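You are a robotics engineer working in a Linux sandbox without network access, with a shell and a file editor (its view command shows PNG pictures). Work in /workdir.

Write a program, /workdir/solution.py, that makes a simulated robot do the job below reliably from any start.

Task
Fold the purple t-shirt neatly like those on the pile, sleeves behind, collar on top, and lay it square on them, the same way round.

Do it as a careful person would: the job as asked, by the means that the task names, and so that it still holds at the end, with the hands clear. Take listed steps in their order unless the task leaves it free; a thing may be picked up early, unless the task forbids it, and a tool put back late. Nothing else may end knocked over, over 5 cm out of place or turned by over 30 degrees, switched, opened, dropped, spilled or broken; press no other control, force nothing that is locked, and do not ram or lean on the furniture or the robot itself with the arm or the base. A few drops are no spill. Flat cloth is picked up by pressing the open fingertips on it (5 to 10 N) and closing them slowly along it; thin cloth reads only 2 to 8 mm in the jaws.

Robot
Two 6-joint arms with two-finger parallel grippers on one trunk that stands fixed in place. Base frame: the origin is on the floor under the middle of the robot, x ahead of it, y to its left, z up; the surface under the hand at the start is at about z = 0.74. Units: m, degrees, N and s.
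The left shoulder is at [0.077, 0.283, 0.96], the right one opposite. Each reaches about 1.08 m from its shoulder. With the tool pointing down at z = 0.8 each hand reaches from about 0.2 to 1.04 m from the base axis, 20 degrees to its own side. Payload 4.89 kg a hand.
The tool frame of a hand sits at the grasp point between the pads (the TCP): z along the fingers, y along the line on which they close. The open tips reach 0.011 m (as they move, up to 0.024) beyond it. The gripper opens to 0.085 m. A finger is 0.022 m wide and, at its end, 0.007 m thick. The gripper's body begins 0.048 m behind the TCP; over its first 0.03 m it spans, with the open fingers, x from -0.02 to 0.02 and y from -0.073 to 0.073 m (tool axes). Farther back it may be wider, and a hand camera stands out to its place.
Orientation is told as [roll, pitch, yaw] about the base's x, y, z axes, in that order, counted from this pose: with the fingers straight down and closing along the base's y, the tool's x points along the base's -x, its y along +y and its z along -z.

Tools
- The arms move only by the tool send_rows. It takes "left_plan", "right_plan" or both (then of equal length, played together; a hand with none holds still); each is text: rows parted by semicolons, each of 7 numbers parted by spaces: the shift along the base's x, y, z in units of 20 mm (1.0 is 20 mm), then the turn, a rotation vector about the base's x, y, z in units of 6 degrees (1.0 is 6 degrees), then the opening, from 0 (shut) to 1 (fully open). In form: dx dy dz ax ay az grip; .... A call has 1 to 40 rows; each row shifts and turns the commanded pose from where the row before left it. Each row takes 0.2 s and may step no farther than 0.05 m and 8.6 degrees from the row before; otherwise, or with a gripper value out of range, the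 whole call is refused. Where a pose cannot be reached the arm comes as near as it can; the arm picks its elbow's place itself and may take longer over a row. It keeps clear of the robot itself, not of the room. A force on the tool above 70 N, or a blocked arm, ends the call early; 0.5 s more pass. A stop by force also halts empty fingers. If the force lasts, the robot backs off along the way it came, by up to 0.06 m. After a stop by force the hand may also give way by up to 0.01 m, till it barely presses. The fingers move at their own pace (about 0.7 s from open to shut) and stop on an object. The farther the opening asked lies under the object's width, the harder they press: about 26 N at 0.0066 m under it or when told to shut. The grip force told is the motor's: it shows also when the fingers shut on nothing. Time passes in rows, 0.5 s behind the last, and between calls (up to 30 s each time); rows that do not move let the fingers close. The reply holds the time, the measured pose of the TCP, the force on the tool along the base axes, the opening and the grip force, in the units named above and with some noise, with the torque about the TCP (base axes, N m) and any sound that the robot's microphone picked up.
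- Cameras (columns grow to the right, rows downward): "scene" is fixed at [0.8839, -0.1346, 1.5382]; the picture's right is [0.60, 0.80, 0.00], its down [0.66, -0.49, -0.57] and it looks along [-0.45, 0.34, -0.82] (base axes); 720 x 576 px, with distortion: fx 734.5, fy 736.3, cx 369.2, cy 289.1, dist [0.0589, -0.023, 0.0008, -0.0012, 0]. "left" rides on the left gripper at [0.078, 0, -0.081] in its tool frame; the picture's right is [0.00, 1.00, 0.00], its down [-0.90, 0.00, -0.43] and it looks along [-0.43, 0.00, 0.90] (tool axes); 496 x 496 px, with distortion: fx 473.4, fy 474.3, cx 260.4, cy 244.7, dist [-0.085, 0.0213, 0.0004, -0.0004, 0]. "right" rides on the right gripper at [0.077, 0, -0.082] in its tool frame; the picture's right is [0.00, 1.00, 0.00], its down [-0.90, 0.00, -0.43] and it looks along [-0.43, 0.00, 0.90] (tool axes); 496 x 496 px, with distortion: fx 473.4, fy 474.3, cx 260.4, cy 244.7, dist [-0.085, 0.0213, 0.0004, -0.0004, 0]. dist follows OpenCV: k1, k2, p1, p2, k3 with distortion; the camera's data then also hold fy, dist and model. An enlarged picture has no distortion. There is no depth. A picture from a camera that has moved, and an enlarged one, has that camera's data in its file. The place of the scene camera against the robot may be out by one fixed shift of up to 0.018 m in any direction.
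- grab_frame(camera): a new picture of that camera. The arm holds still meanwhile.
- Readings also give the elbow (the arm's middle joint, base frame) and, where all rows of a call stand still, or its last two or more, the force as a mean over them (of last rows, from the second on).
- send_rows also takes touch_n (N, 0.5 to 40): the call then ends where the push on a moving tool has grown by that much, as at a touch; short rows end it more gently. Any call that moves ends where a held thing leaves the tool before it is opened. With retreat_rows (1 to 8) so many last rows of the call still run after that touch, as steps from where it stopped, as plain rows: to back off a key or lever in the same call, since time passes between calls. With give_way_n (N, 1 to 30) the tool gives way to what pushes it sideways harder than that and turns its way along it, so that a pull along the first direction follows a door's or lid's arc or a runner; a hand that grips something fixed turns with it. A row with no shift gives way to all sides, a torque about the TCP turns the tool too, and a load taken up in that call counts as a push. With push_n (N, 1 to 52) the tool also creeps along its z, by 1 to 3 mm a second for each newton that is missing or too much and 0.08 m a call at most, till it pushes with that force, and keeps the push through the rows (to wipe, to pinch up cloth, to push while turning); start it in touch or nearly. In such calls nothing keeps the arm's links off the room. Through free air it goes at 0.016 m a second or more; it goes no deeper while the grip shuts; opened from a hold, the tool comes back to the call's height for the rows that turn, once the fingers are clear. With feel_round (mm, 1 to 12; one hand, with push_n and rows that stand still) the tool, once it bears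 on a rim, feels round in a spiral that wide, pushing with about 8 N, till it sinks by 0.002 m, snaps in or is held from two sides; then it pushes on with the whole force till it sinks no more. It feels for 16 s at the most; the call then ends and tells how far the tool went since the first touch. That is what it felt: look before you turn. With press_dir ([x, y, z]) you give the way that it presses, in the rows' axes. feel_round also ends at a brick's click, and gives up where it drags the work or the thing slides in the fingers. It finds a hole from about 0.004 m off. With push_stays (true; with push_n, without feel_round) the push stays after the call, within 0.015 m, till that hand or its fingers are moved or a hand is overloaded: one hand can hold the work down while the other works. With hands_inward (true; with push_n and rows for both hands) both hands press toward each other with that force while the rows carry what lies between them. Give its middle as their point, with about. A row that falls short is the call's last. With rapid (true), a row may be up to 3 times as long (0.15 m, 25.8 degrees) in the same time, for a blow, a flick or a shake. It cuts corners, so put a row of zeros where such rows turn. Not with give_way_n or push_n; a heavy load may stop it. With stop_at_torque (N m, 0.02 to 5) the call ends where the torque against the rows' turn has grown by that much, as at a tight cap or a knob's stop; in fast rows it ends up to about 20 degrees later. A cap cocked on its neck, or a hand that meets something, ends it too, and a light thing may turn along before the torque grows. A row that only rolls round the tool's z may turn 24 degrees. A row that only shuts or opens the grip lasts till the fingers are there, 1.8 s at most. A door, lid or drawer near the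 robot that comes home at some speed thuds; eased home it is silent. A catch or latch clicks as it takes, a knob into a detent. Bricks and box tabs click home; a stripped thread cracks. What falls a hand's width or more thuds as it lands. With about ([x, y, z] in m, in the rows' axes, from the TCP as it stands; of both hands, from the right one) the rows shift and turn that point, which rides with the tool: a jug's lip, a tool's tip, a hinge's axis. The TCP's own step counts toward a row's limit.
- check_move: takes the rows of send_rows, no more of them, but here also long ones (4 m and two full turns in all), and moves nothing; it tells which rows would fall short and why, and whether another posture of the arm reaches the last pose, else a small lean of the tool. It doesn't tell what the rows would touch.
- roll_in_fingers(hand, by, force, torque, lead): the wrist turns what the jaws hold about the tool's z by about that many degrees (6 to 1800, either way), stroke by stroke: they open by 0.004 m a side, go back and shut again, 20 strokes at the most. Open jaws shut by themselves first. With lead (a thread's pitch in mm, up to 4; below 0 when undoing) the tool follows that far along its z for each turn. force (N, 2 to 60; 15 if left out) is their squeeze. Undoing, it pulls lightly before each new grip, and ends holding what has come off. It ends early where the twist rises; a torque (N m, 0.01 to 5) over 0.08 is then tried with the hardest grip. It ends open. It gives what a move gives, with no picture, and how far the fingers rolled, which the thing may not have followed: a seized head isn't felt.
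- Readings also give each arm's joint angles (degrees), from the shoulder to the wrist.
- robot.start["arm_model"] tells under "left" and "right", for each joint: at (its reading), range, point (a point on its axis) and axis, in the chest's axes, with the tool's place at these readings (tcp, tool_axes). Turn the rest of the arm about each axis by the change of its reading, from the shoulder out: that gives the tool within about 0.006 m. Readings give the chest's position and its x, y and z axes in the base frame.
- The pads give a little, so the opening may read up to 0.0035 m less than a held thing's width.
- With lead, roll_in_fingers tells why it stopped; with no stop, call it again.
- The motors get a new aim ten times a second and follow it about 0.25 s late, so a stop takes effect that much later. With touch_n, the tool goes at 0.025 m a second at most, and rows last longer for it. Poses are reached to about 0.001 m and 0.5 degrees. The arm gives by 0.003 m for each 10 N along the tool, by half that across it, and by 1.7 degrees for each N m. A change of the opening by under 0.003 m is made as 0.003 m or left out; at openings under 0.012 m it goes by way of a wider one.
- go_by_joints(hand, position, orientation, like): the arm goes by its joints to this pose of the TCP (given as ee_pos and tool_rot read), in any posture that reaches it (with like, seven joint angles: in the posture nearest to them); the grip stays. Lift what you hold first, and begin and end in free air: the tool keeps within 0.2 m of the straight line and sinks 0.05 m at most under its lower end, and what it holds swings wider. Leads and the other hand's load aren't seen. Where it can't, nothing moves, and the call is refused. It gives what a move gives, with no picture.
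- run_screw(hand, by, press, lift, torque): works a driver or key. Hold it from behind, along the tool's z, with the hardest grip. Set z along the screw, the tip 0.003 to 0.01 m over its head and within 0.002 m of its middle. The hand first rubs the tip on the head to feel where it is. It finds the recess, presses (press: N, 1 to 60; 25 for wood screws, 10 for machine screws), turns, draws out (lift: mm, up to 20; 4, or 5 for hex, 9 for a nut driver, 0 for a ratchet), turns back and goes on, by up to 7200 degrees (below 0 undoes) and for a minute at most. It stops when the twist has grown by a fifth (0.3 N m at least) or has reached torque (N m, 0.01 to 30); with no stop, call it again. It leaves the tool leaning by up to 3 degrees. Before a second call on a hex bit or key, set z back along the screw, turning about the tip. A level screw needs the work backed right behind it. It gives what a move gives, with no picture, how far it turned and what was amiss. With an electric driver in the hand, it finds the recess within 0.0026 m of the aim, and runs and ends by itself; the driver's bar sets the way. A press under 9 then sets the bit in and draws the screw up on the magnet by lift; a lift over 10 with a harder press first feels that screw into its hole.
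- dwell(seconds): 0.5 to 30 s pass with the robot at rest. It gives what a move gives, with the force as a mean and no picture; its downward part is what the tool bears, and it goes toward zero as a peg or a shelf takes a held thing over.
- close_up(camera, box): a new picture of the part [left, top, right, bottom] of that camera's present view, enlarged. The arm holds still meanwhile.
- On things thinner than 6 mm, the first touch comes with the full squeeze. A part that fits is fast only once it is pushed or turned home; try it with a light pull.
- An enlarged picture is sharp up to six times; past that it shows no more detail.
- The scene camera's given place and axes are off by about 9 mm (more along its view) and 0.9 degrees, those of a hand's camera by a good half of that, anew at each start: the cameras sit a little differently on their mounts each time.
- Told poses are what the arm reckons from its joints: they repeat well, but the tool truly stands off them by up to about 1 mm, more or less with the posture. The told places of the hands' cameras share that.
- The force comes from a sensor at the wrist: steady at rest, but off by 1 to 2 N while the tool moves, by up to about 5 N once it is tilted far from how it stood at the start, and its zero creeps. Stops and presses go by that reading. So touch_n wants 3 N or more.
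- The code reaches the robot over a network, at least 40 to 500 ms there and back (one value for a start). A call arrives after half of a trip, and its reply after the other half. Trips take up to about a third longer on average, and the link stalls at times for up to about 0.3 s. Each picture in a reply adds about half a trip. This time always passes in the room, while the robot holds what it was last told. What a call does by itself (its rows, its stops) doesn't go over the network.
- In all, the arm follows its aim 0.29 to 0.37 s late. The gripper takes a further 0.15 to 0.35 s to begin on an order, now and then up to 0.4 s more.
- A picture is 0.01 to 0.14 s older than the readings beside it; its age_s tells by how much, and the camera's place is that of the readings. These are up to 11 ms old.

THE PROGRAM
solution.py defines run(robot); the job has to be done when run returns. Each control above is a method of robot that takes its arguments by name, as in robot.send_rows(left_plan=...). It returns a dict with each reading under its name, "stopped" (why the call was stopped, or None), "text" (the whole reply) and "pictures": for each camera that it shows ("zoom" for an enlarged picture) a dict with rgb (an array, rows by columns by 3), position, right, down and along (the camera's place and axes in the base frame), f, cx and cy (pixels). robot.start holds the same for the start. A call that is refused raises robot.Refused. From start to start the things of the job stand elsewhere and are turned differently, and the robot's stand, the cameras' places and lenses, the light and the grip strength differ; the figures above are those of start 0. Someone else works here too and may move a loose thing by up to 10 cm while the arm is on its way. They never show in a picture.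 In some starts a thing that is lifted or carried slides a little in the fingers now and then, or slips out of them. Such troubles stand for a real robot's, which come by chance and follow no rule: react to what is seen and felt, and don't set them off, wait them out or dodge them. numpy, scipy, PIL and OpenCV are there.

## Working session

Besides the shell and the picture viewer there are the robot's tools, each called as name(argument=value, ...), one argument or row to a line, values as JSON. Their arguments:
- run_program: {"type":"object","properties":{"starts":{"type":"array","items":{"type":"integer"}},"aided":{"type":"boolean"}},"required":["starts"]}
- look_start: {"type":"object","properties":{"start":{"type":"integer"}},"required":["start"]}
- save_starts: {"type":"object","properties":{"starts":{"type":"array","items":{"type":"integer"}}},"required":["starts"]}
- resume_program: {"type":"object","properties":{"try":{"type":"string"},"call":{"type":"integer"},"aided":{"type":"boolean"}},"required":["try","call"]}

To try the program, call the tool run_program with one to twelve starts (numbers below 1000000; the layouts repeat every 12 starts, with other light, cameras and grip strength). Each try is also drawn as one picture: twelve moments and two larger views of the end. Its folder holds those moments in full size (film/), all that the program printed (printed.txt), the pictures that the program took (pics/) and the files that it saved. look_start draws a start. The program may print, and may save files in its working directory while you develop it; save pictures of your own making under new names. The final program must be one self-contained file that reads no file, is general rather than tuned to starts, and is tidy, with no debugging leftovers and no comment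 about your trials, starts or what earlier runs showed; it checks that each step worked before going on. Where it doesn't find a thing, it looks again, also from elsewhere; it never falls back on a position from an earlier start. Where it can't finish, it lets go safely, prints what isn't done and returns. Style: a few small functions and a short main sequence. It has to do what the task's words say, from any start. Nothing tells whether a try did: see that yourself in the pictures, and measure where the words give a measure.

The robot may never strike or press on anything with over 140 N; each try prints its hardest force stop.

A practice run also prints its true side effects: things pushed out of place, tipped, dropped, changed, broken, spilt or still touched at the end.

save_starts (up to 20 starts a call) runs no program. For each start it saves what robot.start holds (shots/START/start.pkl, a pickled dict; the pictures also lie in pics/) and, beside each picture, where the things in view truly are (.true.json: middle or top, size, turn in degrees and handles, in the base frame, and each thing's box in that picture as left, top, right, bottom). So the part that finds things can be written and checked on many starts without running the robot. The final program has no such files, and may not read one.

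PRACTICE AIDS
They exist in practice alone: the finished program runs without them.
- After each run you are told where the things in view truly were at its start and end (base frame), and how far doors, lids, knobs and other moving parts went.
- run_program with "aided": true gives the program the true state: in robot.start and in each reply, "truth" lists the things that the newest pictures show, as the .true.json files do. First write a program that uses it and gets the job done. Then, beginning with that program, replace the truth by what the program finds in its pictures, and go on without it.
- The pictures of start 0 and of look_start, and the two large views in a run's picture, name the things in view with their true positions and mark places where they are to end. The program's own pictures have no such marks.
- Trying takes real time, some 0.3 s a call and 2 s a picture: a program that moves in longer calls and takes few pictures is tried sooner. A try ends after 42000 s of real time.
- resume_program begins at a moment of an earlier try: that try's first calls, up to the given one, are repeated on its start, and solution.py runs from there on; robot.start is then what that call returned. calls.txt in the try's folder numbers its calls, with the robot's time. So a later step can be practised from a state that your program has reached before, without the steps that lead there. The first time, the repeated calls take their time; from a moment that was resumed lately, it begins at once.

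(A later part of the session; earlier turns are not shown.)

```bash
cd /workdir/dev; cat p2_vision.py
```

```text
# ------------------------------------------------------------------ cameras

CELL = 0.001                        # maps of the table: rows run along x, columns along y
ORIGIN = np.array([0.1, -1.15])
MAP_SHAPE = (1150, 1950)

View = namedtuple("View", "rgb seen purple")


def places(cells):
    return ORIGIN + CELL * np.asarray(cells, float)


def cells(points):
    return np.clip(np.round((np.asarray(points) - ORIGIN) / CELL).astype(int), 0, np.array(MAP_SHAPE) - 1)


def grown(mask, margin):
    return cv2.distanceTransform(np.uint8(~mask), cv2.DIST_L2, 3) <= margin / CELL


def filled(polygon):
    return cv2.fillPoly(np.zeros(MAP_SHAPE, np.uint8), [np.int32(cells(polygon)[:, ::-1])], 1) > 0


def axes(picture):
    return np.array([picture["right"], picture["down"], picture["along"]])


def lens(picture):
    matrix = [[picture["f"], 0, picture["cx"]], [0, picture["fy"], picture["cy"]], [0, 0, 1]]
    return np.array(matrix), np.asarray(picture["dist"], float)


def corrected(picture, error):
    """The picture with its camera shifted and turned in its own axes."""
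    right, down, along = Rotation.from_rotvec(error[3:]).as_matrix() @ axes(picture)
    return dict(picture, position=picture["position"] + error[:3] @ axes(picture), right=right, down=down, along=along)


def finger_mask(picture, hand_pose, width):
    """The pixels that the fingers leave free."""
    free = np.zeros(picture["rgb"].shape[:2], np.uint8)
    free[2:-2, 2:-2] = 255
    tip = TIPS + 0.003 - 0.013 * (width / STROKE) ** 2
    for side in (-1, 1):
        box = [(x, side * (width / 2 + y), -z) for x in (-0.014, 0.014)
               for y, z in ((-0.003, tip), (0.014, tip), (-0.003, -0.03), (0.05, -0.02))]
        rays = (turn_of(hand_pose).apply(box) + tcp_of(hand_pose) - picture["position"]) @ axes(picture).T
        pixels = (rays / rays[:, 2:]) @ lens(picture)[0][:2].T
        cv2.fillConvexPoly(free, cv2.convexHull(np.int32(pixels)), 0)
    return free


def top_view(picture, height):
    """The picture as a map of the level plane at this height."""
    to_ray = axes(picture) @ np.column_stack([(0, CELL, 0), (CELL, 0, 0), np.append(ORIGIN, height) - picture["position"]])
    u, v = cv2.initUndistortRectifyMap(*lens(picture), None, np.linalg.inv(to_ray), MAP_SHAPE[::-1], cv2.CV_32FC1)
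    red, green, blue = cv2.split(np.log(cv2.GaussianBlur(np.float32(picture["rgb"]), (0, 0), 0.8) + 6))
    magenta = red + blue - 2 * green
    magenta -= np.percentile(magenta[(picture["free"] > 0) & (green >= np.percentile(green[picture["free"] > 0], 70))], 30)
    purple = np.float32((magenta > 0.2) & (blue > red - 0.25))
    seen = cv2.remap(picture["free"], u, v, cv2.INTER_LINEAR) == 255
    return View(cv2.remap(picture["rgb"], u, v, cv2.INTER_CUBIC), seen, seen & (cv2.remap(purple, u, v, cv2.INTER_LINEAR) > 0.5))


def mosaic(pictures, height):
    """One map from several pictures; the earlier ones count where they overlap."""
    rgb, seen, purple = top_view(pictures[0], height)
    for picture in pictures[1:]:
        view = top_view(picture, height)
        new, shared = view.seen & ~seen, view.seen & seen
        gain = (rgb[shared].sum() + 1) / (view.rgb[shared].sum() + 1)
        rgb[new], seen[new], purple[new] = np.minimum(view.rgb[new] * gain, 255), True, view.purple[new]
    return View(rgb, seen, purple)


def features(picture):
    grey = cv2.GaussianBlur(cv2.cvtColor(picture["rgb"], cv2.COLOR_RGB2GRAY), (0, 0), 0.7)
    sift = cv2.SIFT_create(1500, contrastThreshold=0.02, enable_precise_upscale=True)
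    keys, descriptors = sift.detectAndCompute(cv2.createCLAHE(3, (4, 4)).apply(grey), picture["free"])
    rays = cv2.undistortPoints(np.array([[key.pt] for key in keys]), *lens(picture))[:, 0]
    return np.column_stack([rays, np.ones(len(rays))]), descriptors


def crossing(a, b, rays_a, rays_b):
    """By how much matched rays of two pictures miss each other, where, and how far off."""
    da, db, base = rays_a @ axes(a), rays_b @ axes(b), b["position"] - a["position"]
    normal = np.cross(da, db)
    size = np.linalg.norm(normal, axis=1)
    along_a, along_b = (np.sum(np.cross(base, d) * normal, axis=1) / size ** 2 for d in (db, da))
    return normal @ base / size, a["position"] + da * along_a[:, None], np.hypot(along_a, along_b)


def mounting_error(pictures):
    """The correction of a hand camera that makes its pictures agree, and how many matches bear it out."""
    found, pairs = [features(picture) for picture in pictures], []
    for i, j in itertools.combinations(range(len(pictures)), 2):
        matches = [(a.queryIdx, a.trainIdx) for a, b in cv2.BFMatcher().knnMatch(found[i][1], found[j][1], 2)
                   if a.distance < 0.8 * b.distance]
        if matches:
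            rays_a, rays_b = (found[k][0][index] for k, index in zip((i, j), np.transpose(matches)))
            miss, point, distance = crossing(pictures[i], pictures[j], rays_a, rays_b)
            good = (abs(miss) < 0.025) & (abs(point[:, 2] - TABLE - 0.03) < 0.09)
            pairs.append((i, j, rays_a[good], rays_b[good], pictures[i]["f"] / distance[good]))
    spread = np.repeat([0.004, 0.008], 3)

    def misses(x):
        moved = [corrected(picture, x * spread) for picture in pictures]
        return np.concatenate([crossing(moved[i], moved[j], a, b)[0] * scale for i, j, a, b, scale in pairs] + [x / 2])

    fit = least_squares(misses, least_squares(misses, np.zeros(6), loss="soft_l1").x, loss="cauchy", f_scale=0.5)
    return fit.x * spread, np.sum(abs(fit.fun) < 1)


# ------------------------------------------------------------------ shapes on the table

class Frame(namedtuple("Frame", "origin axis")):
    """Coordinates on the table: along a shirt toward its collar, and to the left of that."""

    def world(self, local):
        return self.origin + np.asarray(local) @ [self.axis, left_of(self.axis)]

    def local(self, world):
        return (np.asarray(world) - self.origin) @ np.transpose([self.axis, left_of(self.axis)])


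class Pile(namedtuple("Pile", "frame length width")):
    def outline(self):
        return self.frame.world(np.array([(-1, -1), (-1, 1), (1, 1), (1, -1)]) * (self.length / 2, self.width / 2))


def blobs(mask, least):
    """The connected parts of a mask with at least this area, the largest first."""
    _, labels, stats, _ = cv2.connectedComponentsWithStats(np.uint8(mask))
    areas = stats[:, cv2.CC_STAT_AREA] * CELL ** 2
    return [labels == i for i in np.argsort(-areas) if i and areas[i] >= least]


def solid(mask):
    """The mask without specks and holes."""
    mask = cv2.morphologyEx(np.uint8(mask), cv2.MORPH_OPEN, np.ones((3, 3), np.uint8))
    outlines = cv2.findContours(mask, cv2.RETR_EXTERNAL, cv2.CHAIN_APPROX_NONE)[0]
    return cv2.drawContours(np.zeros_like(mask), [c for c in outlines if len(c) > 150], -1, 1, -1) > 0


def points_of(mask):
    return places(np.argwhere(mask))


def outline(mask):
    """The rim of a blob, counterclockwise, a point every 2 mm."""
    rim = max(cv2.findContours(np.uint8(mask), cv2.RETR_EXTERNAL, cv2.CHAIN_APPROX_NONE)[0], key=len)
    rim = gaussian_filter1d(places(rim[:, 0, ::-1]), 2, axis=0, mode="wrap")
    rim = rim if cv2.contourArea(np.float32(rim), oriented=True) > 0 else rim[::-1]
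    run = np.append(0, np.cumsum(np.linalg.norm(np.diff(rim, axis=0), axis=1)))
    return np.column_stack([np.interp(np.arange(0, run[-1], 0.002), run, c) for c in rim.T])


def flowers(view, region):
    """The orange centres of the prints within a region."""
    red, green, blue = cv2.split(np.float32(view.rgb) + 6)
    orange = region & (red > 2 * blue) & (green > 1.4 * blue)
    return [points_of(blob).mean(axis=0) for blob in blobs(orange, 0.00008)]


def print_on(view, cloth):
    """The white print on a piece of cloth."""
    _, green, blue = cv2.split(cv2.GaussianBlur(np.float32(view.rgb), (0, 0), 1.5) + 6)
    return (green / blue > 1.13 * np.median((green / blue)[cloth & view.purple])) & ~grown(~cloth, 0.006)


def box_around(points, axis, swing):
    """The tightest box around points whose length lies within `swing` degrees of `axis`."""
    best = None
    for angle in bearing(axis) + np.arange(-swing, swing + 0.1, 0.5):
        low, high = np.percentile(Frame(np.zeros(2), heading(angle)).local(points), [0.5, 99.5], axis=0)
        if best is None or np.prod(high - low) < best[0]:
            best = np.prod(high - low), Frame(Frame(np.zeros(2), heading(angle)).world((low + high) / 2), heading(angle)), high - low
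    return best[1], *best[2]


def read_folded(view, flower):
    """The folded shirt around a flower, as a Pile, and how well it fills its box."""
    cloth = solid(view.purple)
    light = points_of(print_on(view, cloth & grown(filled([flower]), 0.12))) - flower
    script = light[abs(np.linalg.norm(light, axis=1) - 0.072) < 0.022]
    if len(script) < 50:
        return None, 0
    frame = Frame(flower, -unit(script.mean(axis=0)))
    points = points_of(cloth)[::7]
    for margin in (0.02, 0.008):
        local = frame.local(points)
        near = (abs(local[:, 0] - 0.03) < 0.115 + margin) & (abs(local[:, 1]) < 0.095 + margin)
        box, length, width = box_around(points[near], frame.axis, 12)
        frame = Frame(flower, box.axis)
    return Pile(box, length, width), near.sum() * 7 * CELL ** 2 / (length * width)


def table_edge(view, start, direction):
    """How far the table goes from a point, along the base's x or y: to the first sharp straight edge."""
    level = np.log(cv2.GaussianBlur(np.float32(view.rgb).mean(axis=2), (0, 0), 1.5) + 6)
    level[~view.seen | grown(view.purple, 0.02)] = np.nan
    run = np.arange(0, 0.9, 0.002)
    grid = np.stack(np.meshgrid(run, np.arange(-0.2, 0.2, 0.004), indexing="ij"), axis=-1)
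    rows, columns = np.moveaxis(cells(Frame(start, np.asarray(direction, float)).world(grid)), -1, 0)
    steps = level[rows[:-5], columns[:-5]] - level[rows[5:], columns[5:]]
    for distance, step, seen in zip(run, steps, view.seen[rows, columns]):
        step = step[~np.isnan(step)]
        if seen.mean() < 0.1 or len(step) > 20 and np.median(step) > 0.3:
            break
    return distance + 0.005


# ------------------------------------------------------------------ reading the loose shirt

LENGTH, HALF_WIDTH = 0.43, 0.155
HALF_SHAPE = [(0, HALF_WIDTH), (0.255, HALF_WIDTH), (0.25, 0.19), (0.335, 0.23), (0.39, 0.118), (LENGTH, 0.05), (0.415, 0.02)]
SHAPE = np.array(HALF_SHAPE + [(a, -b) for a, b in reversed(HALF_SHAPE)])
SAMPLES = points_of(filled(SHAPE + (0.5, 0)))[::37] - (0.5, 0)

Corner = namedtuple("Corner", "place inward angle")
Lie = namedtuple("Lie", "frame hem span fit")


def corners(rim):
    """The convex corners of a rim."""
    back, ahead = (np.roll(rim, shift, axis=0) - rim for shift in (14, -14))
    angle = (bearing(back.T) - bearing(ahead.T)) % 360
    sharpest = np.min([np.roll(angle, shift) for shift in range(-12, 13)], axis=0)
    return [Corner(rim[i], heading(bearing(ahead[i]) + angle[i] / 2), angle[i])
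            for i in np.flatnonzero((angle == sharpest) & (angle < 152))]


def stitching(view, rim):
    """For each point of a rim, how clearly a thin dark line runs beside it as on a hem."""
    grey = np.log(np.float32(view.rgb).mean(axis=2) + 6)
    along = np.roll(rim, -5, axis=0) - np.roll(rim, 5, axis=0)
    inward = left_of(along.T).T / np.linalg.norm(along, axis=1)[:, None]
    depths = np.arange(0.005, 0.0285, 0.001)
    rows, columns = np.moveaxis(np.float32((rim[:, None] + depths[:, None] * inward[:, None] - ORIGIN) / CELL), -1, 0)
    band = gaussian_filter1d(cv2.remap(grey, columns, rows, cv2.INTER_LINEAR), 4, axis=0, mode="wrap")
    dips = np.minimum(band[:, :-8], band[:, 8:]) - band[:, 4:-4]
    return np.clip(dips[:, 2:-3].max(axis=1) / 0.05, 0, 1)


def best_fit(shirt, centre, axis):
    """The frame along this axis in which the flat shape agrees best with the shirt, and their overlap."""
    shifts = itertools.product(np.linspace(-0.03, 0.03, 5), np.linspace(-0.015, 0.015, 3))
    frames = [Frame(Frame(centre, axis).world(shift - SAMPLES.mean(axis=0)), axis) for shift in shifts]
    shared = [shirt[tuple(cells(frame.world(SAMPLES)).T)].sum() for frame in frames]
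    return frames[np.argmax(shared)], max(shared) / (np.count_nonzero(shirt) / 37 + len(SAMPLES) - max(shared))


def read_lie(view, shirt):
    """How the shirt lies, judged by its outline and the hem's stitching; None while it is too crumpled."""
    rim, centre = outline(shirt), points_of(shirt).mean(axis=0)
    stitches, found = stitching(view, rim), []
    frames, fits = zip(*(best_fit(shirt, centre, heading(angle)) for angle in range(0, 360, 5)))
    for frame, fit, peak in zip(frames, fits, maximum_filter1d(fits, 9, mode="wrap")):
        a, b = (np.argmax(frame.local(rim) @ (-1, 0.8 * side)) for side in (1, -1))
        span = np.linalg.norm(rim[a] - rim[b])
        if fit == peak > 0.6 and 0.17 < span < 0.34:
            score = fit + 0.35 * np.roll(stitches, -a)[:(b - a) % len(rim)].mean()
            found.append((score, Lie(frame, rim[[a, b]], span, fit)))
    score, lie = max(found, key=lambda item: item[0], default=(0, None))
    return lie if score > 0.87 else None
```

```bash
cd /workdir/dev; cat p3_task.py
```

```text
# ------------------------------------------------------------------ looking

PARK = {hand: pose((0.42, 0.42 * SIDE[hand]), 1.13, 0, 1) for hand in HANDS}


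def view_pose(hand, target, height, back, yaw):
    """The pose from which a hand's camera looks at a place on the table."""
    target = np.append(target, TABLE)
    eye = target + np.append(-back * heading(yaw), height)
    while True:
        sight = target - eye
        tilt = np.degrees(np.arctan(sight[:2] / -sight[2])) - 25.5 * heading(yaw)
        p = pose(eye, eye[2], yaw, 1, tilt)
        p[:3] -= turn_of(p).apply((-0.078, 0, 0.081 + TIPS))
        if arm_span(hand, p) < REACH:
            return p
        eye = eye + 0.01 * unit(SHOULDER[hand] + (0.2, 0, 0.3) - eye)


class Cameras:
    """Takes pictures with the hand cameras, corrected for the way they sit on their mounts."""

    def __init__(self, arms):
        self.arms, self.error = arms, dict.fromkeys(HANDS, np.zeros(6))

    def grab(self, hand):
        picture = self.arms.robot.grab_frame(camera=hand)["pictures"][hand]
        free = finger_mask(picture, self.arms.at(hand), self.arms.readings[hand + "_gripper_width"])
        return corrected(dict(picture, free=free), self.error[hand])

    def look(self, target, hand=None, height=0.6, back=0.1, yaw=0):
        hand = hand or ("left" if target[1] > -0.08 else "right")
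        poses = dict(PARK, **{hand: view_pose(hand, target, height, back, yaw)})
        if hand == "left" and target[1] < -0.08:
            poses["right"] = pose((0.42, target[1] - 0.36), 1.13, 0, 1)
        self.arms.move({name: [p] for name, p in poses.items()})
        return self.grab(hand)

    def calibrate(self, target):
        for hand in HANDS:
            views = ((0.58, 0.05, 0), (0.36, 0.1, 55), (0.33, 0.22, 0), (0.36, 0.1, -55), (0.33, 0, 0))
            error, support = mounting_error([self.look(target, hand, *view) for view in views])
            if support > 60:
                self.error[hand] = self.error[hand] + error

    def survey(self, pictures, height, ignore=None):
        """A map from these pictures and from more of wherever purple cloth runs out of sight."""
        pictures = list(pictures)
        for _ in range(4):
            view = mosaic(pictures, height)
            cloth = solid(view.purple if ignore is None else view.purple & ~ignore)
            cut = blobs(cloth & grown(~view.seen, 0.004), 0.00003)
            if not cut:
                break
            pictures.append(self.look(points_of(cut[0]).mean(axis=0)))
        return mosaic(pictures, height)


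class Table:
    """Knows where the pile and the free work space are, and finds the loose shirt."""

    def __init__(self, cameras):
        self.cameras, self.pile, self.pile_top, self.loaded = cameras, None, TABLE + 0.03, False
        pictures = []
        for targets in ([(0.58, 0.28), (0.58, -0.28)], [(0.8, 0.1), (0.6, 0.55), (0.75, -0.5)]):
            pictures += [cameras.look(target, height=0.68, back=0.16) for target in targets]
            view = cameras.survey(pictures, self.pile_top)
            self.pile = self.pile_in(view)
            shirt = self.shirt_in(view) if self.pile else None
            if shirt is not None:
                break
        else:
            raise Mishap("the loose shirt and the pile were not both found")
        self.shirt_place = points_of(shirt).mean(axis=0)
        cameras.calibrate(self.shirt_place)
        self.pile_top = self.top_of_pile()[1] or self.pile_top
        self.find_pile()
        view = mosaic([cameras.look(target, height=0.68, back=0.16) for target in [(0.55, 0.28), (0.55, -0.1)]], TABLE)
        self.near = self.shirt_place[0] - table_edge(view, self.shirt_place, (-1, 0))
        self.left = self.shirt_place[1] + table_edge(view, self.shirt_place, (0, 1))

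    @staticmethod
    def pile_in(view):
        found = [read_folded(view, flower) for flower in flowers(view, solid(view.purple))]
        pile, fill = max(found, key=lambda item: item[1], default=(None, 0))
        return pile if fill > 0.9 else None

    def pile_mask(self, margin):
        return grown(filled(self.pile.outline()), margin)

    def shirt_in(self, view):
        return next(iter(blobs(solid(view.purple & ~self.pile_mask(0.025)), 0.012)), None)

    def top_of_pile(self):
        """Place and height of the topmost flower at the pile, from two sights of it, and the picture from above."""
        pictures = [self.cameras.look(self.pile.frame.origin, "right", 0.45, back) for back in (0.22, 0.02)]
        views = [top_view(picture, self.pile_top) for picture in pictures]
        marks = [flowers(view, self.pile_mask(0.08) & solid(view.purple)) for view in views]
        if not all(marks):
            return None, None, pictures[1]
        slopes = [(mark[0] - picture["position"][:2]) / (picture["position"][2] - self.pile_top)
                  for mark, picture in zip(marks, pictures)]
        rise = (marks[0][0] - marks[1][0]) @ (slopes[0] - slopes[1]) / np.sum((slopes[0] - slopes[1]) ** 2)
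        return marks[1][0] - rise * slopes[1], self.pile_top + rise, pictures[1]

    def find_pile(self):
        """Measure the pile where it is now."""
        for height in (0.45, 0.65):
            picture = self.cameras.look(self.pile.frame.origin, "right", height, 0.02)
            pile = self.pile_in(top_view(picture, self.pile_top - 0.003))
            if pile:
                self.pile = pile
                return
        raise Mishap("the pile is not to be seen")

    def site(self):
        """Where the hem is to lie when the shirt is spread beside the pile, its collar toward the robot."""
        x = np.clip(0.82, self.near + 0.475, self.near + 0.57)
        rim = points_of(self.pile_mask(0.05))
        clear = np.max(rim[:, 1] + np.where(rim[:, 0] < x - 0.23, 0.22, HALF_WIDTH))
        return np.array([x, max(clear, min(0.04, self.left - 0.36))])

    def find_shirt(self, height=0.005):
        """A map and the shirt's mask in it, which is None if the shirt has been laid on the pile."""
        for target in (self.shirt_place, self.site() + (-0.25, 0.15), self.site() + (-0.25, -0.3), self.pile.frame.origin):
            view = self.cameras.survey([self.cameras.look(target)], TABLE + height, self.pile_mask(0.045))
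            shirt = self.shirt_in(view)
            if shirt is not None:
                self.shirt_place = points_of(shirt).mean(axis=0)
                return view, shirt
        if self.loaded:
            return view, None
        raise Mishap("the shirt is out of sight")


# ------------------------------------------------------------------ handling cloth

OPENING = 0.038     # with which the fingertips are set on thin cloth
HANG = TABLE + 0.45

Grasp = namedtuple("Grasp", "pose sweep")


def grasp_at(hand, xy, yaw, opening=OPENING):
    """Fingertips on the table, leaning and turned as far as the reach needs, but so that both stay level."""
    for turn in sorted(range(-60, 61, 10), key=abs):
        for tilt in sorted(range(-36, 37, 2), key=abs):
            p = pose(xy, TABLE + 0.011 * abs(np.sin(np.radians(tilt))), yaw + turn, opening / STROKE, tilt * heading(yaw + turn))
            if arm_span(hand, raised(p, 0.03)) < REACH:
                return Grasp(p, np.zeros(3))
    raise Mishap("the cloth is out of reach")


def edge_grasp(hand, edge, inward, about_yaw, bite=0.021, opening=OPENING, slant=0, sink=1):
    """One finger stays on the cloth, `bite` from its edge; the other sweeps the edge up against it."""
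    yaw = about_yaw + (bearing(inward) - about_yaw) % 180 - 90
    half, rise = opening / 2 * heading(slant)
    p = grasp_at(hand, edge + (bite - half) * inward, yaw, opening).pose
    p[4:6] += slant * inward
    return Grasp(raised(p, rise), np.append((half - 0.004) * inward, -sink * rise))


def pinch(arms, grasps):
    """Press the open fingertips on the cloth and close them slowly along it; a hand that misses bites deeper."""
    arms.move({hand: [raised(grasp.pose, 0.06)] for hand, grasp in grasps.items()})
    shares = [0] * 5 + list(np.linspace(0, 1, 8)[1:]) + [1, 1]
    for deeper in (0, 0.5):
        arms.move({hand: [raised(shifted(grasp.pose, deeper * grasp.sweep[:2]), z) for z in (0.03, 0.007)]
                   for hand, grasp in grasps.items()})
        arms.move({hand: [arms.at(hand) + [*share * grasp.sweep, 0.8 * (i % 2), 0, 0, -share * arms.grip[hand]]
                          for i, share in enumerate(shares)] for hand, grasp in grasps.items()}, push_n=7)
        grasps = {hand: grasp for hand, grasp in grasps.items() if not arms.holds(hand)}
        if not grasps:
            return
        note("missed", list(grasps))
        arms.move({hand: [gripping(raised(arms.at(hand), 0.03), grasp.pose[6])] for hand, grasp in grasps.items()})
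    raise Mishap("the fingers did not catch the cloth")


def check_hold(arms, hands):
    if not all(arms.holds(hand) for hand in hands):
        raise Mishap("the cloth has slipped from the fingers")


def let_go(arms, wipes):
    """Open the hands and wipe the edges that stood in their jaws down flat, along the given ways."""
    check_hold(arms, wipes)
    paths = {}
    for hand, wipe in wipes.items():
        opened = shifted(gripping(arms.at(hand), 0.3), 0.011 * unit(wipe))
        wiped = shifted(opened, wipe)
        paths[hand] = [opened, opened, wiped, raised(wiped, 0.02), raised(wiped, 0.04)]
    arms.move(paths, 0.022)
    arms.move({hand: [raised(arms.at(hand), 0.12)] for hand in wipes})


def open_and_park(arms):
    """Open the hands and take them away, the farther one first, since the other may be under its arm."""
    arms.move({hand: [gripping(raised(arms.at(hand), z), 0.5) for z in (0, 0, 0.02)] for hand in HANDS})
    for hand in sorted(HANDS, key=lambda hand: -arms.at(hand)[0]):
        with suppress(Mishap):
            arms.move({hand: [raised(arms.at(hand), max(0, 0.95 - arms.at(hand)[2])), PARK[hand]]})


def put_down(arms, table):
    """Lay down on the free space whatever hangs from the hands, and take them clear."""
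    held = [hand for hand in HANDS if arms.holds(hand) and arms.at(hand)[2] > TABLE + 0.04]
    places, paths = [arms.at(hand)[:2] for hand in held], {}
    for hand in held:
        here, across = arms.at(hand), SIDE[hand] * np.linalg.norm(places[0] - places[-1]) / 2
        yaw = here[3] - hand_line(places) if len(held) == 2 else 0
        paths[hand] = [raised(here, max(0, HANG - 0.1 - here[2]))]
        paths[hand] += [pose(table.site() + (along, across), z, yaw, 0) for along, z in ((-0.4, HANG), (-0.04, TABLE + 0.03))]
        table.shirt_place = table.site() - (0.22, 0)
    with suppress(Mishap):
        if len(held) == 1:
            free, = set(HANDS) - set(held)
            arms.move({free: [gripping(raised(arms.at(free), z), 0.5) for z in (0, 0.04)] + [PARK[free]]})
        if held:
            arms.move(paths)
    with suppress(Mishap):
        open_and_park(arms)


# ------------------------------------------------------------------ spreading

def hand_line(places):
    """By how much the line from the right hand's place to the left one's is turned from the base's y."""
    return (bearing(places[0] - places[1]) + 90) % 360 - 180


def lay_out(arms, table, places, run):
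    """Lift the shirt by two places, stretch it between the hands and drape it along a run on the table."""
    yaw, gap = hand_line(places), np.linalg.norm(places[0] - places[1])
    pinch(arms, {hand: grasp_at(hand, place, yaw) for hand, place in zip(HANDS, places)})

    def carry(stations, **options):
        arms.move({hand: [pose((x, y) + SIDE[hand] * width / 2 * heading(angle + 90), z, angle, 0)
                          for x, y, z, angle, width in stations] for hand in HANDS}, **options)

    def station(along, z, width):
        return (*run.world((along, 0)), z, bearing(run.axis), width)

    width = min(gap, 0.38) - 0.015
    carry(np.linspace((*np.mean(places, axis=0), TABLE + 0.1, yaw, gap - 0.005), station(0.12, HANG, width), 6))
    carry([station(0.12, HANG, 0.4)], touch_n=3)
    check_hold(arms, HANDS)
    width = np.linalg.norm(arms.at("left")[:2] - arms.at("right")[:2]) - 0.002
    carry([station(0, HANG - 0.015, width), station(0.4, TABLE + 0.036, width), station(0.46, TABLE + 0.011, width)])
    let_go(arms, {hand: 0.03 * SIDE[hand] * left_of(run.axis) + 0.005 * run.axis for hand in HANDS})
    table.shirt_place = run.world((0.25, 0))


def face_up(view, shirt):
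    return np.sum(shirt & ~view.purple & ~grown(~shirt, 0.01)) * CELL ** 2 > 0.0008


def can_take(table, places):
    """Whether the left and the right hand can pinch these places together."""
    reach = max(np.linalg.norm(place - SHOULDER[hand][:2]) for hand, place in zip(HANDS, places))
    on_table = all(x > table.near + 0.012 and y < table.left - 0.012 for x, y in places)
    crossed = np.sign(places[0][0] - places[1][0]) * np.mean(places, axis=0)[1] > 0.22 and abs(hand_line(places)) > 65
    return reach < 1.02 and on_table and abs(hand_line(places)) < 118 and not crossed and np.linalg.norm(places[0] - places[1]) > 0.16


def holds_on(table, view, shirt, lie, by_hem):
    """Ways to lift the shirt, the most useful first: (whether by the hem, the hands' places, the run)."""
    def in_order(places):
        return sorted(places, key=lambda place: -bearing(place + (0.6, 0)))

    site, rim, found = table.site(), outline(shirt), []
    start = np.array([max(0.385, site[0] - 0.435), site[1] - 0.19])
    if lie:
        hem = lie.hem + [0.011 * (lie.frame.axis - side * left_of(lie.frame.axis)) for side in (1, -1)]
        shoulders = [rim[np.argmin(np.linalg.norm(rim - lie.frame.world((0.4, across)), axis=1))] - 0.022 * lie.frame.axis
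                     for across in (0.11, -0.11)]
        found = [(True, hem[::1 if face_up(view, shirt) else -1], Frame(site - (0.46, 0), heading(0))),
                 (False, in_order(shoulders), Frame(start + (0.1, -0.04), heading(72)))][::-1 if by_hem and lie.span < 0.28 else 1]
    pairs = [pair for pair in itertools.combinations(corners(rim), 2) if np.linalg.norm(pair[0].place - pair[1].place) < 0.38]
    for pair in sorted(pairs, key=lambda pair: 0.001 * (pair[0].angle + pair[1].angle) - np.linalg.norm(pair[0].place - pair[1].place)):
        found.append((False, in_order([tip.place + 0.021 * tip.inward for tip in pair]), Frame(start, heading(58))))
    return [hold for hold in found if can_take(table, hold[1])]


def drag_out(arms, table, place, level):
    """Lift the shirt with one hand and drape it on the free space."""
    hand = "left" if place[1] > 0.05 else "right"
    open_and_park(arms)
    grasp = grasp_at(hand, place, 0)
    pinch(arms, {hand: grasp._replace(pose=raised(grasp.pose, level - TABLE))})
    arms.move({hand: [raised(arms.at(hand), 0.1)]})
    put_down(arms, table)


def spread(arms, table):
    """Drape the shirt until it lies flat on its face with its collar toward the robot."""
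    by_hem, failures = False, 0
    for attempt in range(ROUNDS):
        view, shirt = table.find_shirt()
        try:
            if shirt is None:
                note("offpile", attempt)
                drag_out(arms, table, table.pile.frame.world((0.07 - 0.06 * (failures % 3), 0)), table.pile_top + 0.02)
                continue
            lie = read_lie(view, shirt)
            holds = holds_on(table, view, shirt, lie, by_hem)
            note("spread", attempt, lie and (round(lie.fit, 3), round(lie.span, 3), round(bearing(lie.frame.axis))), face_up(view, shirt), holds[:1])
            if lie and lie.fit > 0.875 and lie.span > 0.25 and lie.frame.axis[0] < -0.96 and not face_up(view, shirt):
                table.loaded = False
                return shirt_frame(shirt, lie.frame), shirt
            if holds:
                by_hem, places, run = holds[failures % len(holds)]
                lay_out(arms, table, places, run)
            else:
                inner = points_of(shirt & ~grown(~shirt, 0.018))
                drag_out(arms, table, inner[np.argmin(np.linalg.norm(inner - table.site() + (0.25, 0), axis=1))], TABLE + 0.01)
            failures = 0
        except Mishap as mishap:
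            note("mishap", mishap)
            put_down(arms, table)
            failures += 1
    raise Mishap("the shirt did not come to lie flat")


# ------------------------------------------------------------------ folding

def collar_of(shirt, frame):
    points = points_of(shirt)
    along = frame.local(points)[:, 0]
    return points[along > along.max() - 0.03].mean(axis=0)


def shirt_frame(shirt, frame):
    """The frame from the middle of the hem through the middles of the body and the collar."""
    points = points_of(shirt)[::3]
    waist = points[abs(frame.local(points)[:, 0] - 0.11) < 0.08].mean(axis=0)
    frame = Frame(waist, unit(collar_of(shirt, frame) - waist))
    return Frame(frame.world((np.percentile(frame.local(points)[:, 0], 0.6), 0)), frame.axis)


def edge_at(local, across, share):
    """Where cloth ends along the shirt (share near 0: the hem's end, near 100: the collar's) at a place across it."""
    along = local[abs(local[:, 1] - across) < 0.011, 0]
    if len(along) < 100:
        raise Mishap("the shirt is folded too narrow")
    return np.percentile(along, share)


def turn_over(arms, grasps, goals, height):
    """Pinch the cloth and carry it over in a low arch to the goals."""
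    pinch(arms, grasps)
    paths = {}
    for hand, goal in goals.items():
        start = arms.at(hand)
        way = goal - start[:2]
        end = pose(goal, TABLE + height, start[3], 0, grasps[hand].pose[4:6])
        paths[hand] = [raised(start + (end - start) * (1 - np.cos(turn)) / 2, 0.36 * np.linalg.norm(way) * np.sin(turn))
                       for turn in np.linspace(0, np.pi, 11)[1:]]
    arms.move(paths)
    let_go(arms, dict.fromkeys(grasps, 0.03 * unit(way)))


def fold_side(arms, frame, shirt, side, half_width):
    """Fold one side with its sleeve onto the back: the left hand takes the hem's corner, the right one the sleeve."""
    rim = frame.local(outline(shirt)) * (1, side)
    inward = -side * left_of(frame.axis)
    edges = {"left": rim[np.argmax(np.where(abs(rim[:, 0] - 0.018) < 0.004, rim[:, 1], -1))],
             "right": rim[np.argmax(rim @ (0.15, 1))] - (0.012, 0)}
    short, slant = {"left": 0.008, "right": SLEEVE_SHORT}, {"left": 10 if side < 0 else 0, "right": 0}
    grasps = {hand: edge_grasp(hand, frame.world(edge * (1, side)), inward, 0, slant=slant[hand]) for hand, edge in edges.items()}
    goals = {hand: frame.world((edge[0], side * (2 * half_width - edge[1] + short[hand]))) for hand, edge in edges.items()}
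    note("side", side, edges, goals, frame)
    turn_over(arms, grasps, goals, 0.016)


def fold_hem(arms, frame, shirt, length):
    """Fold the lower half onto the back of the upper one."""
    local = frame.local(points_of(shirt))
    top = np.percentile(local[:, 0], 99.9)
    low, high = (np.percentile(local[abs(local[:, 0] - top + below) < 0.02, 1], [99, 1]).mean() for below in (0.39, 0.07))
    grasps, goals = {}, {}
    for hand in HANDS:
        across = -0.068 * SIDE[hand]
        hem = edge_at(local, low + across, 0.7)
        grasps[hand] = edge_grasp(hand, frame.world((hem, low + across)), frame.axis, -90 * SIDE[hand])
        goals[hand] = frame.world((2 * (top - length) - hem - 0.035, high + across))
    note("hem", top, low, high, goals, frame)
    turn_over(arms, grasps, goals, 0.022)


def measure(shirt, frame, lengths, widths):
    """The box around the folded shirt, which has to be of about these sizes and to fill it."""
    box, length, width = box_around(points_of(shirt)[::5], frame.axis, 16)
    fill = shirt.sum() * CELL ** 2 / (length * width)
    note("measure", np.round([length, width, fill, bearing(box.axis)], 3), box.local(collar_of(shirt, box)).round(3))
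    if not (lengths[0] < length < lengths[1] and widths[0] < width < widths[1] and fill > 0.9):
        raise Mishap("a fold is not neat")
    return Pile(box, length, width)


def fold(arms, table, frame, shirt):
    """Fold the sides in and the hem up; returns the folded shirt's box and mask."""
    length, width = table.pile.length + 0.018, table.pile.width + 0.003
    for side in (1, -1):
        collar = collar_of(shirt, frame)
        fold_side(arms, frame, shirt, side, width / 2)
        shirt = table.find_shirt(0.008)[1]
        frame = Frame(frame.origin + collar_of(shirt, frame) - collar, frame.axis)
    strip = measure(shirt, frame, (0.39, 0.46), (width - 0.022, width + 0.025))
    fold_hem(arms, strip.frame, shirt, length)
    shirt = table.find_shirt(0.012)[1]
    return measure(shirt, strip.frame, (length - 0.025, length + 0.015), (width - 0.022, width + 0.025)), shirt


# ------------------------------------------------------------------ stacking

def stack(arms, table, folded, shirt):
    """Lift the folded shirt by its shoulders with all its layers, and drape it on the pile, face up."""
    box, pile = folded.frame, table.pile.frame
    local, grasps, paths = box.local(points_of(shirt)), {}, {}
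    for hand in HANDS:
        across = SIDE[hand] * (folded.width / 2 - 0.019)
        edge = edge_at(local, -across, 99)
        hang = edge + folded.length / 2 - COLLAR_BITE
        drape = [(0.3 * hang, 0.5 * hang), (0.55 * hang, hang + 0.01), (0.7 * hang, hang + 0.085)]
        lean = leaned(hand, pose(pile.world((hang - folded.length / 2, across)), table.pile_top + 0.03, 0, 0))[4:6] @ left_of(pile.axis)
        turn = 90 * SIDE[hand] * (1 if abs(lean) > 20 else -1)
        grasp = edge_grasp(hand, box.world((edge, -across)), -box.axis, turn, COLLAR_BITE, (COLLAR_BITE + 0.006) / heading(COLLAR_SLANT)[0], COLLAR_SLANT, COLLAR_SINK)
        grasps[hand] = grasp._replace(pose=grasp.pose + [0, 0, 0.011 * abs(np.sin(np.radians(lean))), 0, *-lean * left_of(box.axis), 0])
        paths[hand] = [pose(box.world((edge - COLLAR_BITE - along, -across)), TABLE + z, grasp.pose[3], 0, -lean * left_of(box.axis))
                       for along, z in drape]
        drape = [(-0.02, hang + 0.05), (-0.02, hang), (0.03, hang - 0.02), (0.5 * hang + 0.01, 0.65 * hang + 0.01),
                 (0.8 * hang + 0.005, 0.3 * hang + 0.015), (hang + 0.008, 0.03)]
        paths[hand] += [pose(pile.world((along - folded.length / 2 - 0.003, across)), table.pile_top + z, bearing(pile.axis) + turn, 0,
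                             lean * left_of(pile.axis)) for along, z in drape]
    note("stack", grasps)
    pinch(arms, grasps)
    arms.move({hand: path[:1] for hand, path in paths.items()})
    note("lift")
    table.loaded = True
    arms.move({hand: path[1:4] for hand, path in paths.items()})
    check_hold(arms, HANDS)
    note("over")
    arms.move({hand: path[4:] for hand, path in paths.items()}, 0.025)
    let_go(arms, dict.fromkeys(HANDS, (COLLAR_BITE + 0.015) * pile.axis))


def check_stack(table):
    """The shirt has to lie on the pile with its print up, and within the pile's outline."""
    note("done")
    flower, top, picture = table.top_of_pile()
    cloth = max(blobs(solid(top_view(picture, table.pile_top + 0.02).purple), 0.001), key=lambda blob: np.sum(blob & table.pile_mask(0)))
    local = table.pile.frame.local(points_of(cloth))
    note("final", flower is not None and (table.pile.frame.local(flower).round(3), round(top - table.pile_top, 3)), local.min(axis=0).round(3), local.max(axis=0).round(3))
    table.cameras.look(table.pile.frame.origin, "right", 0.27, 0.18, 70)


def run(robot):
    arms = Arms(robot)
    table = Table(Cameras(arms))
    note("table", table.pile, table.pile_top, table.near, table.left, table.site())
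    try:
        folded, shirt = fold(arms, table, *spread(arms, table))
        table.find_pile()
        stack(arms, table, folded, shirt)
        check_stack(table)
    except Mishap as mishap:
        note("mishap", mishap)
        put_down(arms, table)
    if REDO:
        PREFIX[0] = "re"
        spread(arms, table)
```

```bash
cd /workdir; for s in 195 199 197; do echo "=== $s"; grep -n -B6 -m1 "mishap" runs/017_start$s/log.txt | cut -c1-420; done; echo "=== 200"; grep -n -B12 -m1 "mishap" runs/017_start200/log.txt | cut -c1-520; grep -h "## table" runs/017_start*/log.txt | cut -c1-260
```

```text
=== 195
64-## spread 2 ((0.897), (0.309), 180) False [(True, ([[ 0.893, 0.230], [ 0.883 , -0.056]]), Frame(origin=([0.417, 0.112 ]), axis=([1., 0.])))]
65-## side 1 {'left': ([0.020, 0.167 ]), 'right': ([0.256, 0.179])} {'left': ([0.876 , 0.076]), 'right': ([0.640, 0.074])} Frame(origin=([0.896, 0.098]), axis=([-0.999, -0.008]))
66-[61 send12 t=110.7 real=1193] l: [0.872, -0.067, 0.827] [0, -12, 1] F=[0.4, 0.3, -0.1] w=0.0374 r: [0.642, -0.081, 0.824] [0, 0, 0] F=[-0.1, -0.4, 0.0] w=0.0381 
67-[62 send2 t=111.9 real=1202] l: [0.872, -0.068, 0.772] [0, -12, 1] F=[0.9, 0.0, 0.1] w=0.0374 r: [0.642, -0.08, 0.771] [0, 0, 0] F=[-0.1, -0.4, 0.5] w=0.0381 
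68-[63 send14 t=115.6 real=1291] l: [0.875, -0.053, 0.768] [0, -12, 1] F=[0.3, -2.2, 6.7] w=0.0021 r: [0.642, -0.066, 0.767] [0, -1, 2] F=[0.3, -2.8, 6.3] w=0.0021 
69-[64 send10 t=117.6 real=1341] l: [0.872, 0.032, 0.815] [0, -12, 1] F=[0.6, -0.6, -0.3] w=0.0024 r: [0.641, 0.01, 0.82] [0, 0, 2] F=[0.0, -0.5, 0.2] w=0.0021 
70:## mishap a hand fell short of its goal
=== 199
64-## spread 2 ((0.883), (0.257), 180) False [(False, [([0.529, 0.132 ]), ([ 0.521 , -0.081])], Frame(origin=([ 0.542, -0.19 ]), axis=([0.309, 0.951])))]
65-## side 1 {'left': ([0.015, 0.142]), 'right': ([0.272, 0.185])} {'left': ([ 0.882, -0.017]), 'right': ([0.625, 0.010])} Frame(origin=([0.897 , 0.028]), axis=([-0.999, -0.013]))
66-[61 send12 t=130.8 real=1332] l: [0.875, -0.113, 0.827] [0, -20, 0] F=[-0.3, -0.2, 0.2] w=0.0381 r: [0.628, -0.16, 0.824] [0, 0, 0] F=[0.8, 0.6, -0.1] w=0.0381 
67-[62 send2 t=132.3 real=1344] l: [0.876, -0.112, 0.774] [0, -20, 1] F=[-0.1, -0.3, 0.6] w=0.0381 r: [0.628, -0.16, 0.772] [0, 0, 1] F=[0.9, 0.9, 0.4] w=0.0381 
68-[63 send14 t=136.1 real=1449] l: [0.88, -0.098, 0.768] [-1, -20, 2] F=[-0.5, -2.5, 8.0] w=0.0024 r: [0.628, -0.145, 0.769] [0, 0, 2] F=[-0.3, -1.3, 6.3] w=0.0027 
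69-[64 send10 t=139.3 real=1541] l: [0.875, -0.045, 0.798] [0, -20, 2] F=[-0.2, -0.9, 0.4] w=0.0024 r: [0.626, -0.067, 0.827] [0, 0, 2] F=[-0.1, 0.2, -0.3] w=0.0027 
70:## mishap a hand fell short of its goal
=== 197
63-## side 1 {'left': ([0.020, 0.155]), 'right': ([0.281, 0.204])} {'left': ([ 0.816, -0.150]), 'right': ([ 0.554 , -0.118])} Frame(origin=([ 0.835, -0.117]), axis=([-0.999, -0.017]))
64-[59 send19 t=113.5 real=1209] l: [0.805, -0.267, 0.825] [0, -32, -19] F=[1.2, 0.1, -0.8] w=0.0379 r: [0.558, -0.323, 0.824] [0, 0, 1] F=[0.2, -0.5, 0.0] w=0.0377 
65-[60 send2 t=114.7 real=1219] l: [0.807, -0.267, 0.773] [0, -32, -19] F=[1.0, 0.2, -0.9] w=0.0379 r: [0.558, -0.324, 0.771] [0, 0, 1] F=[-0.3, -0.1, 0.0] w=0.0377 
66-[61 send14 t=118.2 real=1299] l: [0.814, -0.258, 0.767] [-1, -33, -18] F=[2.3, -2.4, 10.1] w=0.0019 r: [0.559, -0.31, 0.766] [0, 0, 2] F=[0.2, -2.4, 7.0] w=0.0024 
67-[62 send10 t=121.0 real=1369] l: [0.805, -0.144, 0.771] [0, -32, -18] F=[1.3, -0.2, 2.8] w=0.0019 r: [0.553, -0.118, 0.778] [0, 0, 2] F=[0.4, -0.5, -0.4] w=0.0024 
68-[63 send6 t=122.3 real=1402] l: [0.804, -0.118, 0.77] [-1, -31, -18] F=[1.0, -0.7, 2.2] w=0.0259 r: [0.553, -0.105, 0.777] [0, 0, 2] F=[0.1, -0.9, 0.0] w=0.0252 
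69:## mishap a hand fell short of its goal
=== 200
95-[85 send15 t=164.7 real=1939] l: [0.387, 0.072, 0.837] [32, 0, -77] F=[0.1, 0.3, 0.8] w=0.0581 r: [0.425, -0.08, 0.835] [-32, 0, 103] F=[-0.8, 2.1, 2.7] w=0.0592 
96-[86 send2 t=165.8 real=1948] l: [0.387, 0.072, 0.783] [32, 0, -77] F=[0.8, 0.2, 0.3] w=0.0581 r: [0.424, -0.08, 0.783] [-32, 0, 104] F=[-1.3, 2.2, 2.5] w=0.0592 
97-[87 send14 t=169.4 real=2063] l: [0.409, 0.077, 0.768] [32, 0, -76] F=[-1.5, 0.3, 6.7] w=0.0085 r: [0.442, -0.076, 0.772] [-32, 0, 104] F=[-1.5, 1.9, 6.0] w=0.0063 
98-[88 send4 t=171.0 real=2159] l: [0.47, 0.093, 0.842] [0, 0, -77] F=[-0.7, 0.0, -0.2] w=0.0078 r: [0.509, -0.06, 0.843] [0, 0, 103] F=[-0.3, -0.5, 0.2] w=0.0056 
99-## lift
100-[89 v089_lift_left] {'own_corners': [[0.477, 0.051, 0.838], [0.492, -0.01, 0.828], [0.542, -0.057, 0.764], [0.505, -0.01, 0.782]], 'neck': [0.464, 0.019, 0.832], 'lies_open': 0.21}
101-[90 v090_lift_right] {'own_corners': [[0.477, 0.051, 0.838], [0.492, -0.01, 0.828], [0.542, -0.057, 0.765], [0.505, -0.01, 0.782]], 'neck': [0.464, 0.019, 0.832], 'lies_open': 0.21}
102-[91 send16 t=175.5 real=2420] l: [0.293, -0.241, 1.008] [0, 0, -114] F=[0.1, 0.3, 0.6] w=0.0078 r: [0.235, -0.376, 1.008] [0, 0, 67] F=[0.2, -0.2, 0.2] w=0.0056 
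103-## over
104-[92 v092_over_left] {'own_corners': [[0.274, -0.28, 1.004], [0.254, -0.328, 0.991], [0.245, -0.386, 0.91], [0.262, -0.34, 0.929]], 'neck': [0.243, -0.29, 0.99], 'lies_open': 0.1}
105-[93 v093_over_right] {'own_corners': [[0.275, -0.28, 1.004], [0.254, -0.328, 0.991], [0.241, -0.384, 0.91], [0.259, -0.339, 0.928]], 'neck': [0.242, -0.29, 0.991], 'lies_open': 0.09}
106-[94 send14 t=176.8 real=2488] l: [0.293, -0.239, 0.992] [0, 0, -114] F=[-0.9, 0.2, 0.8] w=0.0078 r: [0.235, -0.378, 1.004] [0, 0, 67] F=[0.2, -0.1, 0.2] w=0.0056 
107:## mishap a hand fell short of its goal
## table Pile(frame=Frame(origin=([ 0.527, -0.285]), axis=([0.992, 0.123])), length=(0.211), width=(0.177)) 0.775 0.350 0.593 [0.825 0.085 ]
## table Pile(frame=Frame(origin=([ 0.776, -0.169]), axis=([0.848, 0.529])), length=(0.212), width=(0.179)) 0.773 0.451 0.646 [0.926 0.17 ]
## table Pile(frame=Frame(origin=([ 0.513, -0.260]), axis=([ 0.935, -0.353])), length=(0.213), width=(0.178)) 0.773 0.297 0.544 [0.82 0.132]
## table Pile(frame=Frame(origin=([ 0.623, -0.251]), axis=([0.998, 0.058])), length=(0.211), width=(0.178)) 0.774 0.402 0.544 [0.877 0.112 ]
## table Pile(frame=Frame(origin=([ 0.564, -0.240]), axis=([0.992, 0.119])), length=(0.212), width=(0.178)) 0.774 0.304 0.543 [0.82 0.124]
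## table Pile(frame=Frame(origin=([ 0.507, -0.599]), axis=([ 0.976, -0.214])), length=(0.211), width=(0.177)) 0.774 0.295 0.242 [ 0.82 -0.117]
## table Pile(frame=Frame(origin=([ 0.563, -0.234]), axis=([ 0.972, -0.232])), length=(0.213), width=(0.178)) 0.774 0.350 0.637 [0.825 0.15 ]
## table Pile(frame=Frame(origin=([ 0.585, -0.364]), axis=([0.916, 0.399 ])), length=(0.210), width=(0.176)) 0.774 0.402 0.593 [0.877 0.04 ]
## table Pile(frame=Frame(origin=([ 0.382, -0.366]), axis=([ 0.918, -0.395 ])), length=(0.212), width=(0.178)) 0.774 0.220 0.544 [0.790 0.04 ]
## table Pile(frame=Frame(origin=([ 0.572, -0.184]), axis=([0.830, 0.556])), length=(0.212), width=(0.178)) 0.775 0.351 0.644 [0.826 0.213 ]
## table Pile(frame=Frame(origin=([ 0.505, -0.296]), axis=([0.998, 0.056])), length=(0.211), width=(0.177)) 0.774 0.301 0.593 [0.82 0.069]
## table Pile(frame=Frame(origin=([ 0.614, -0.319]), axis=([0.984, 0.173])), length=(0.212), width=(0.179)) 0.773 0.352 0.493 [0.827 0.04 ]
```

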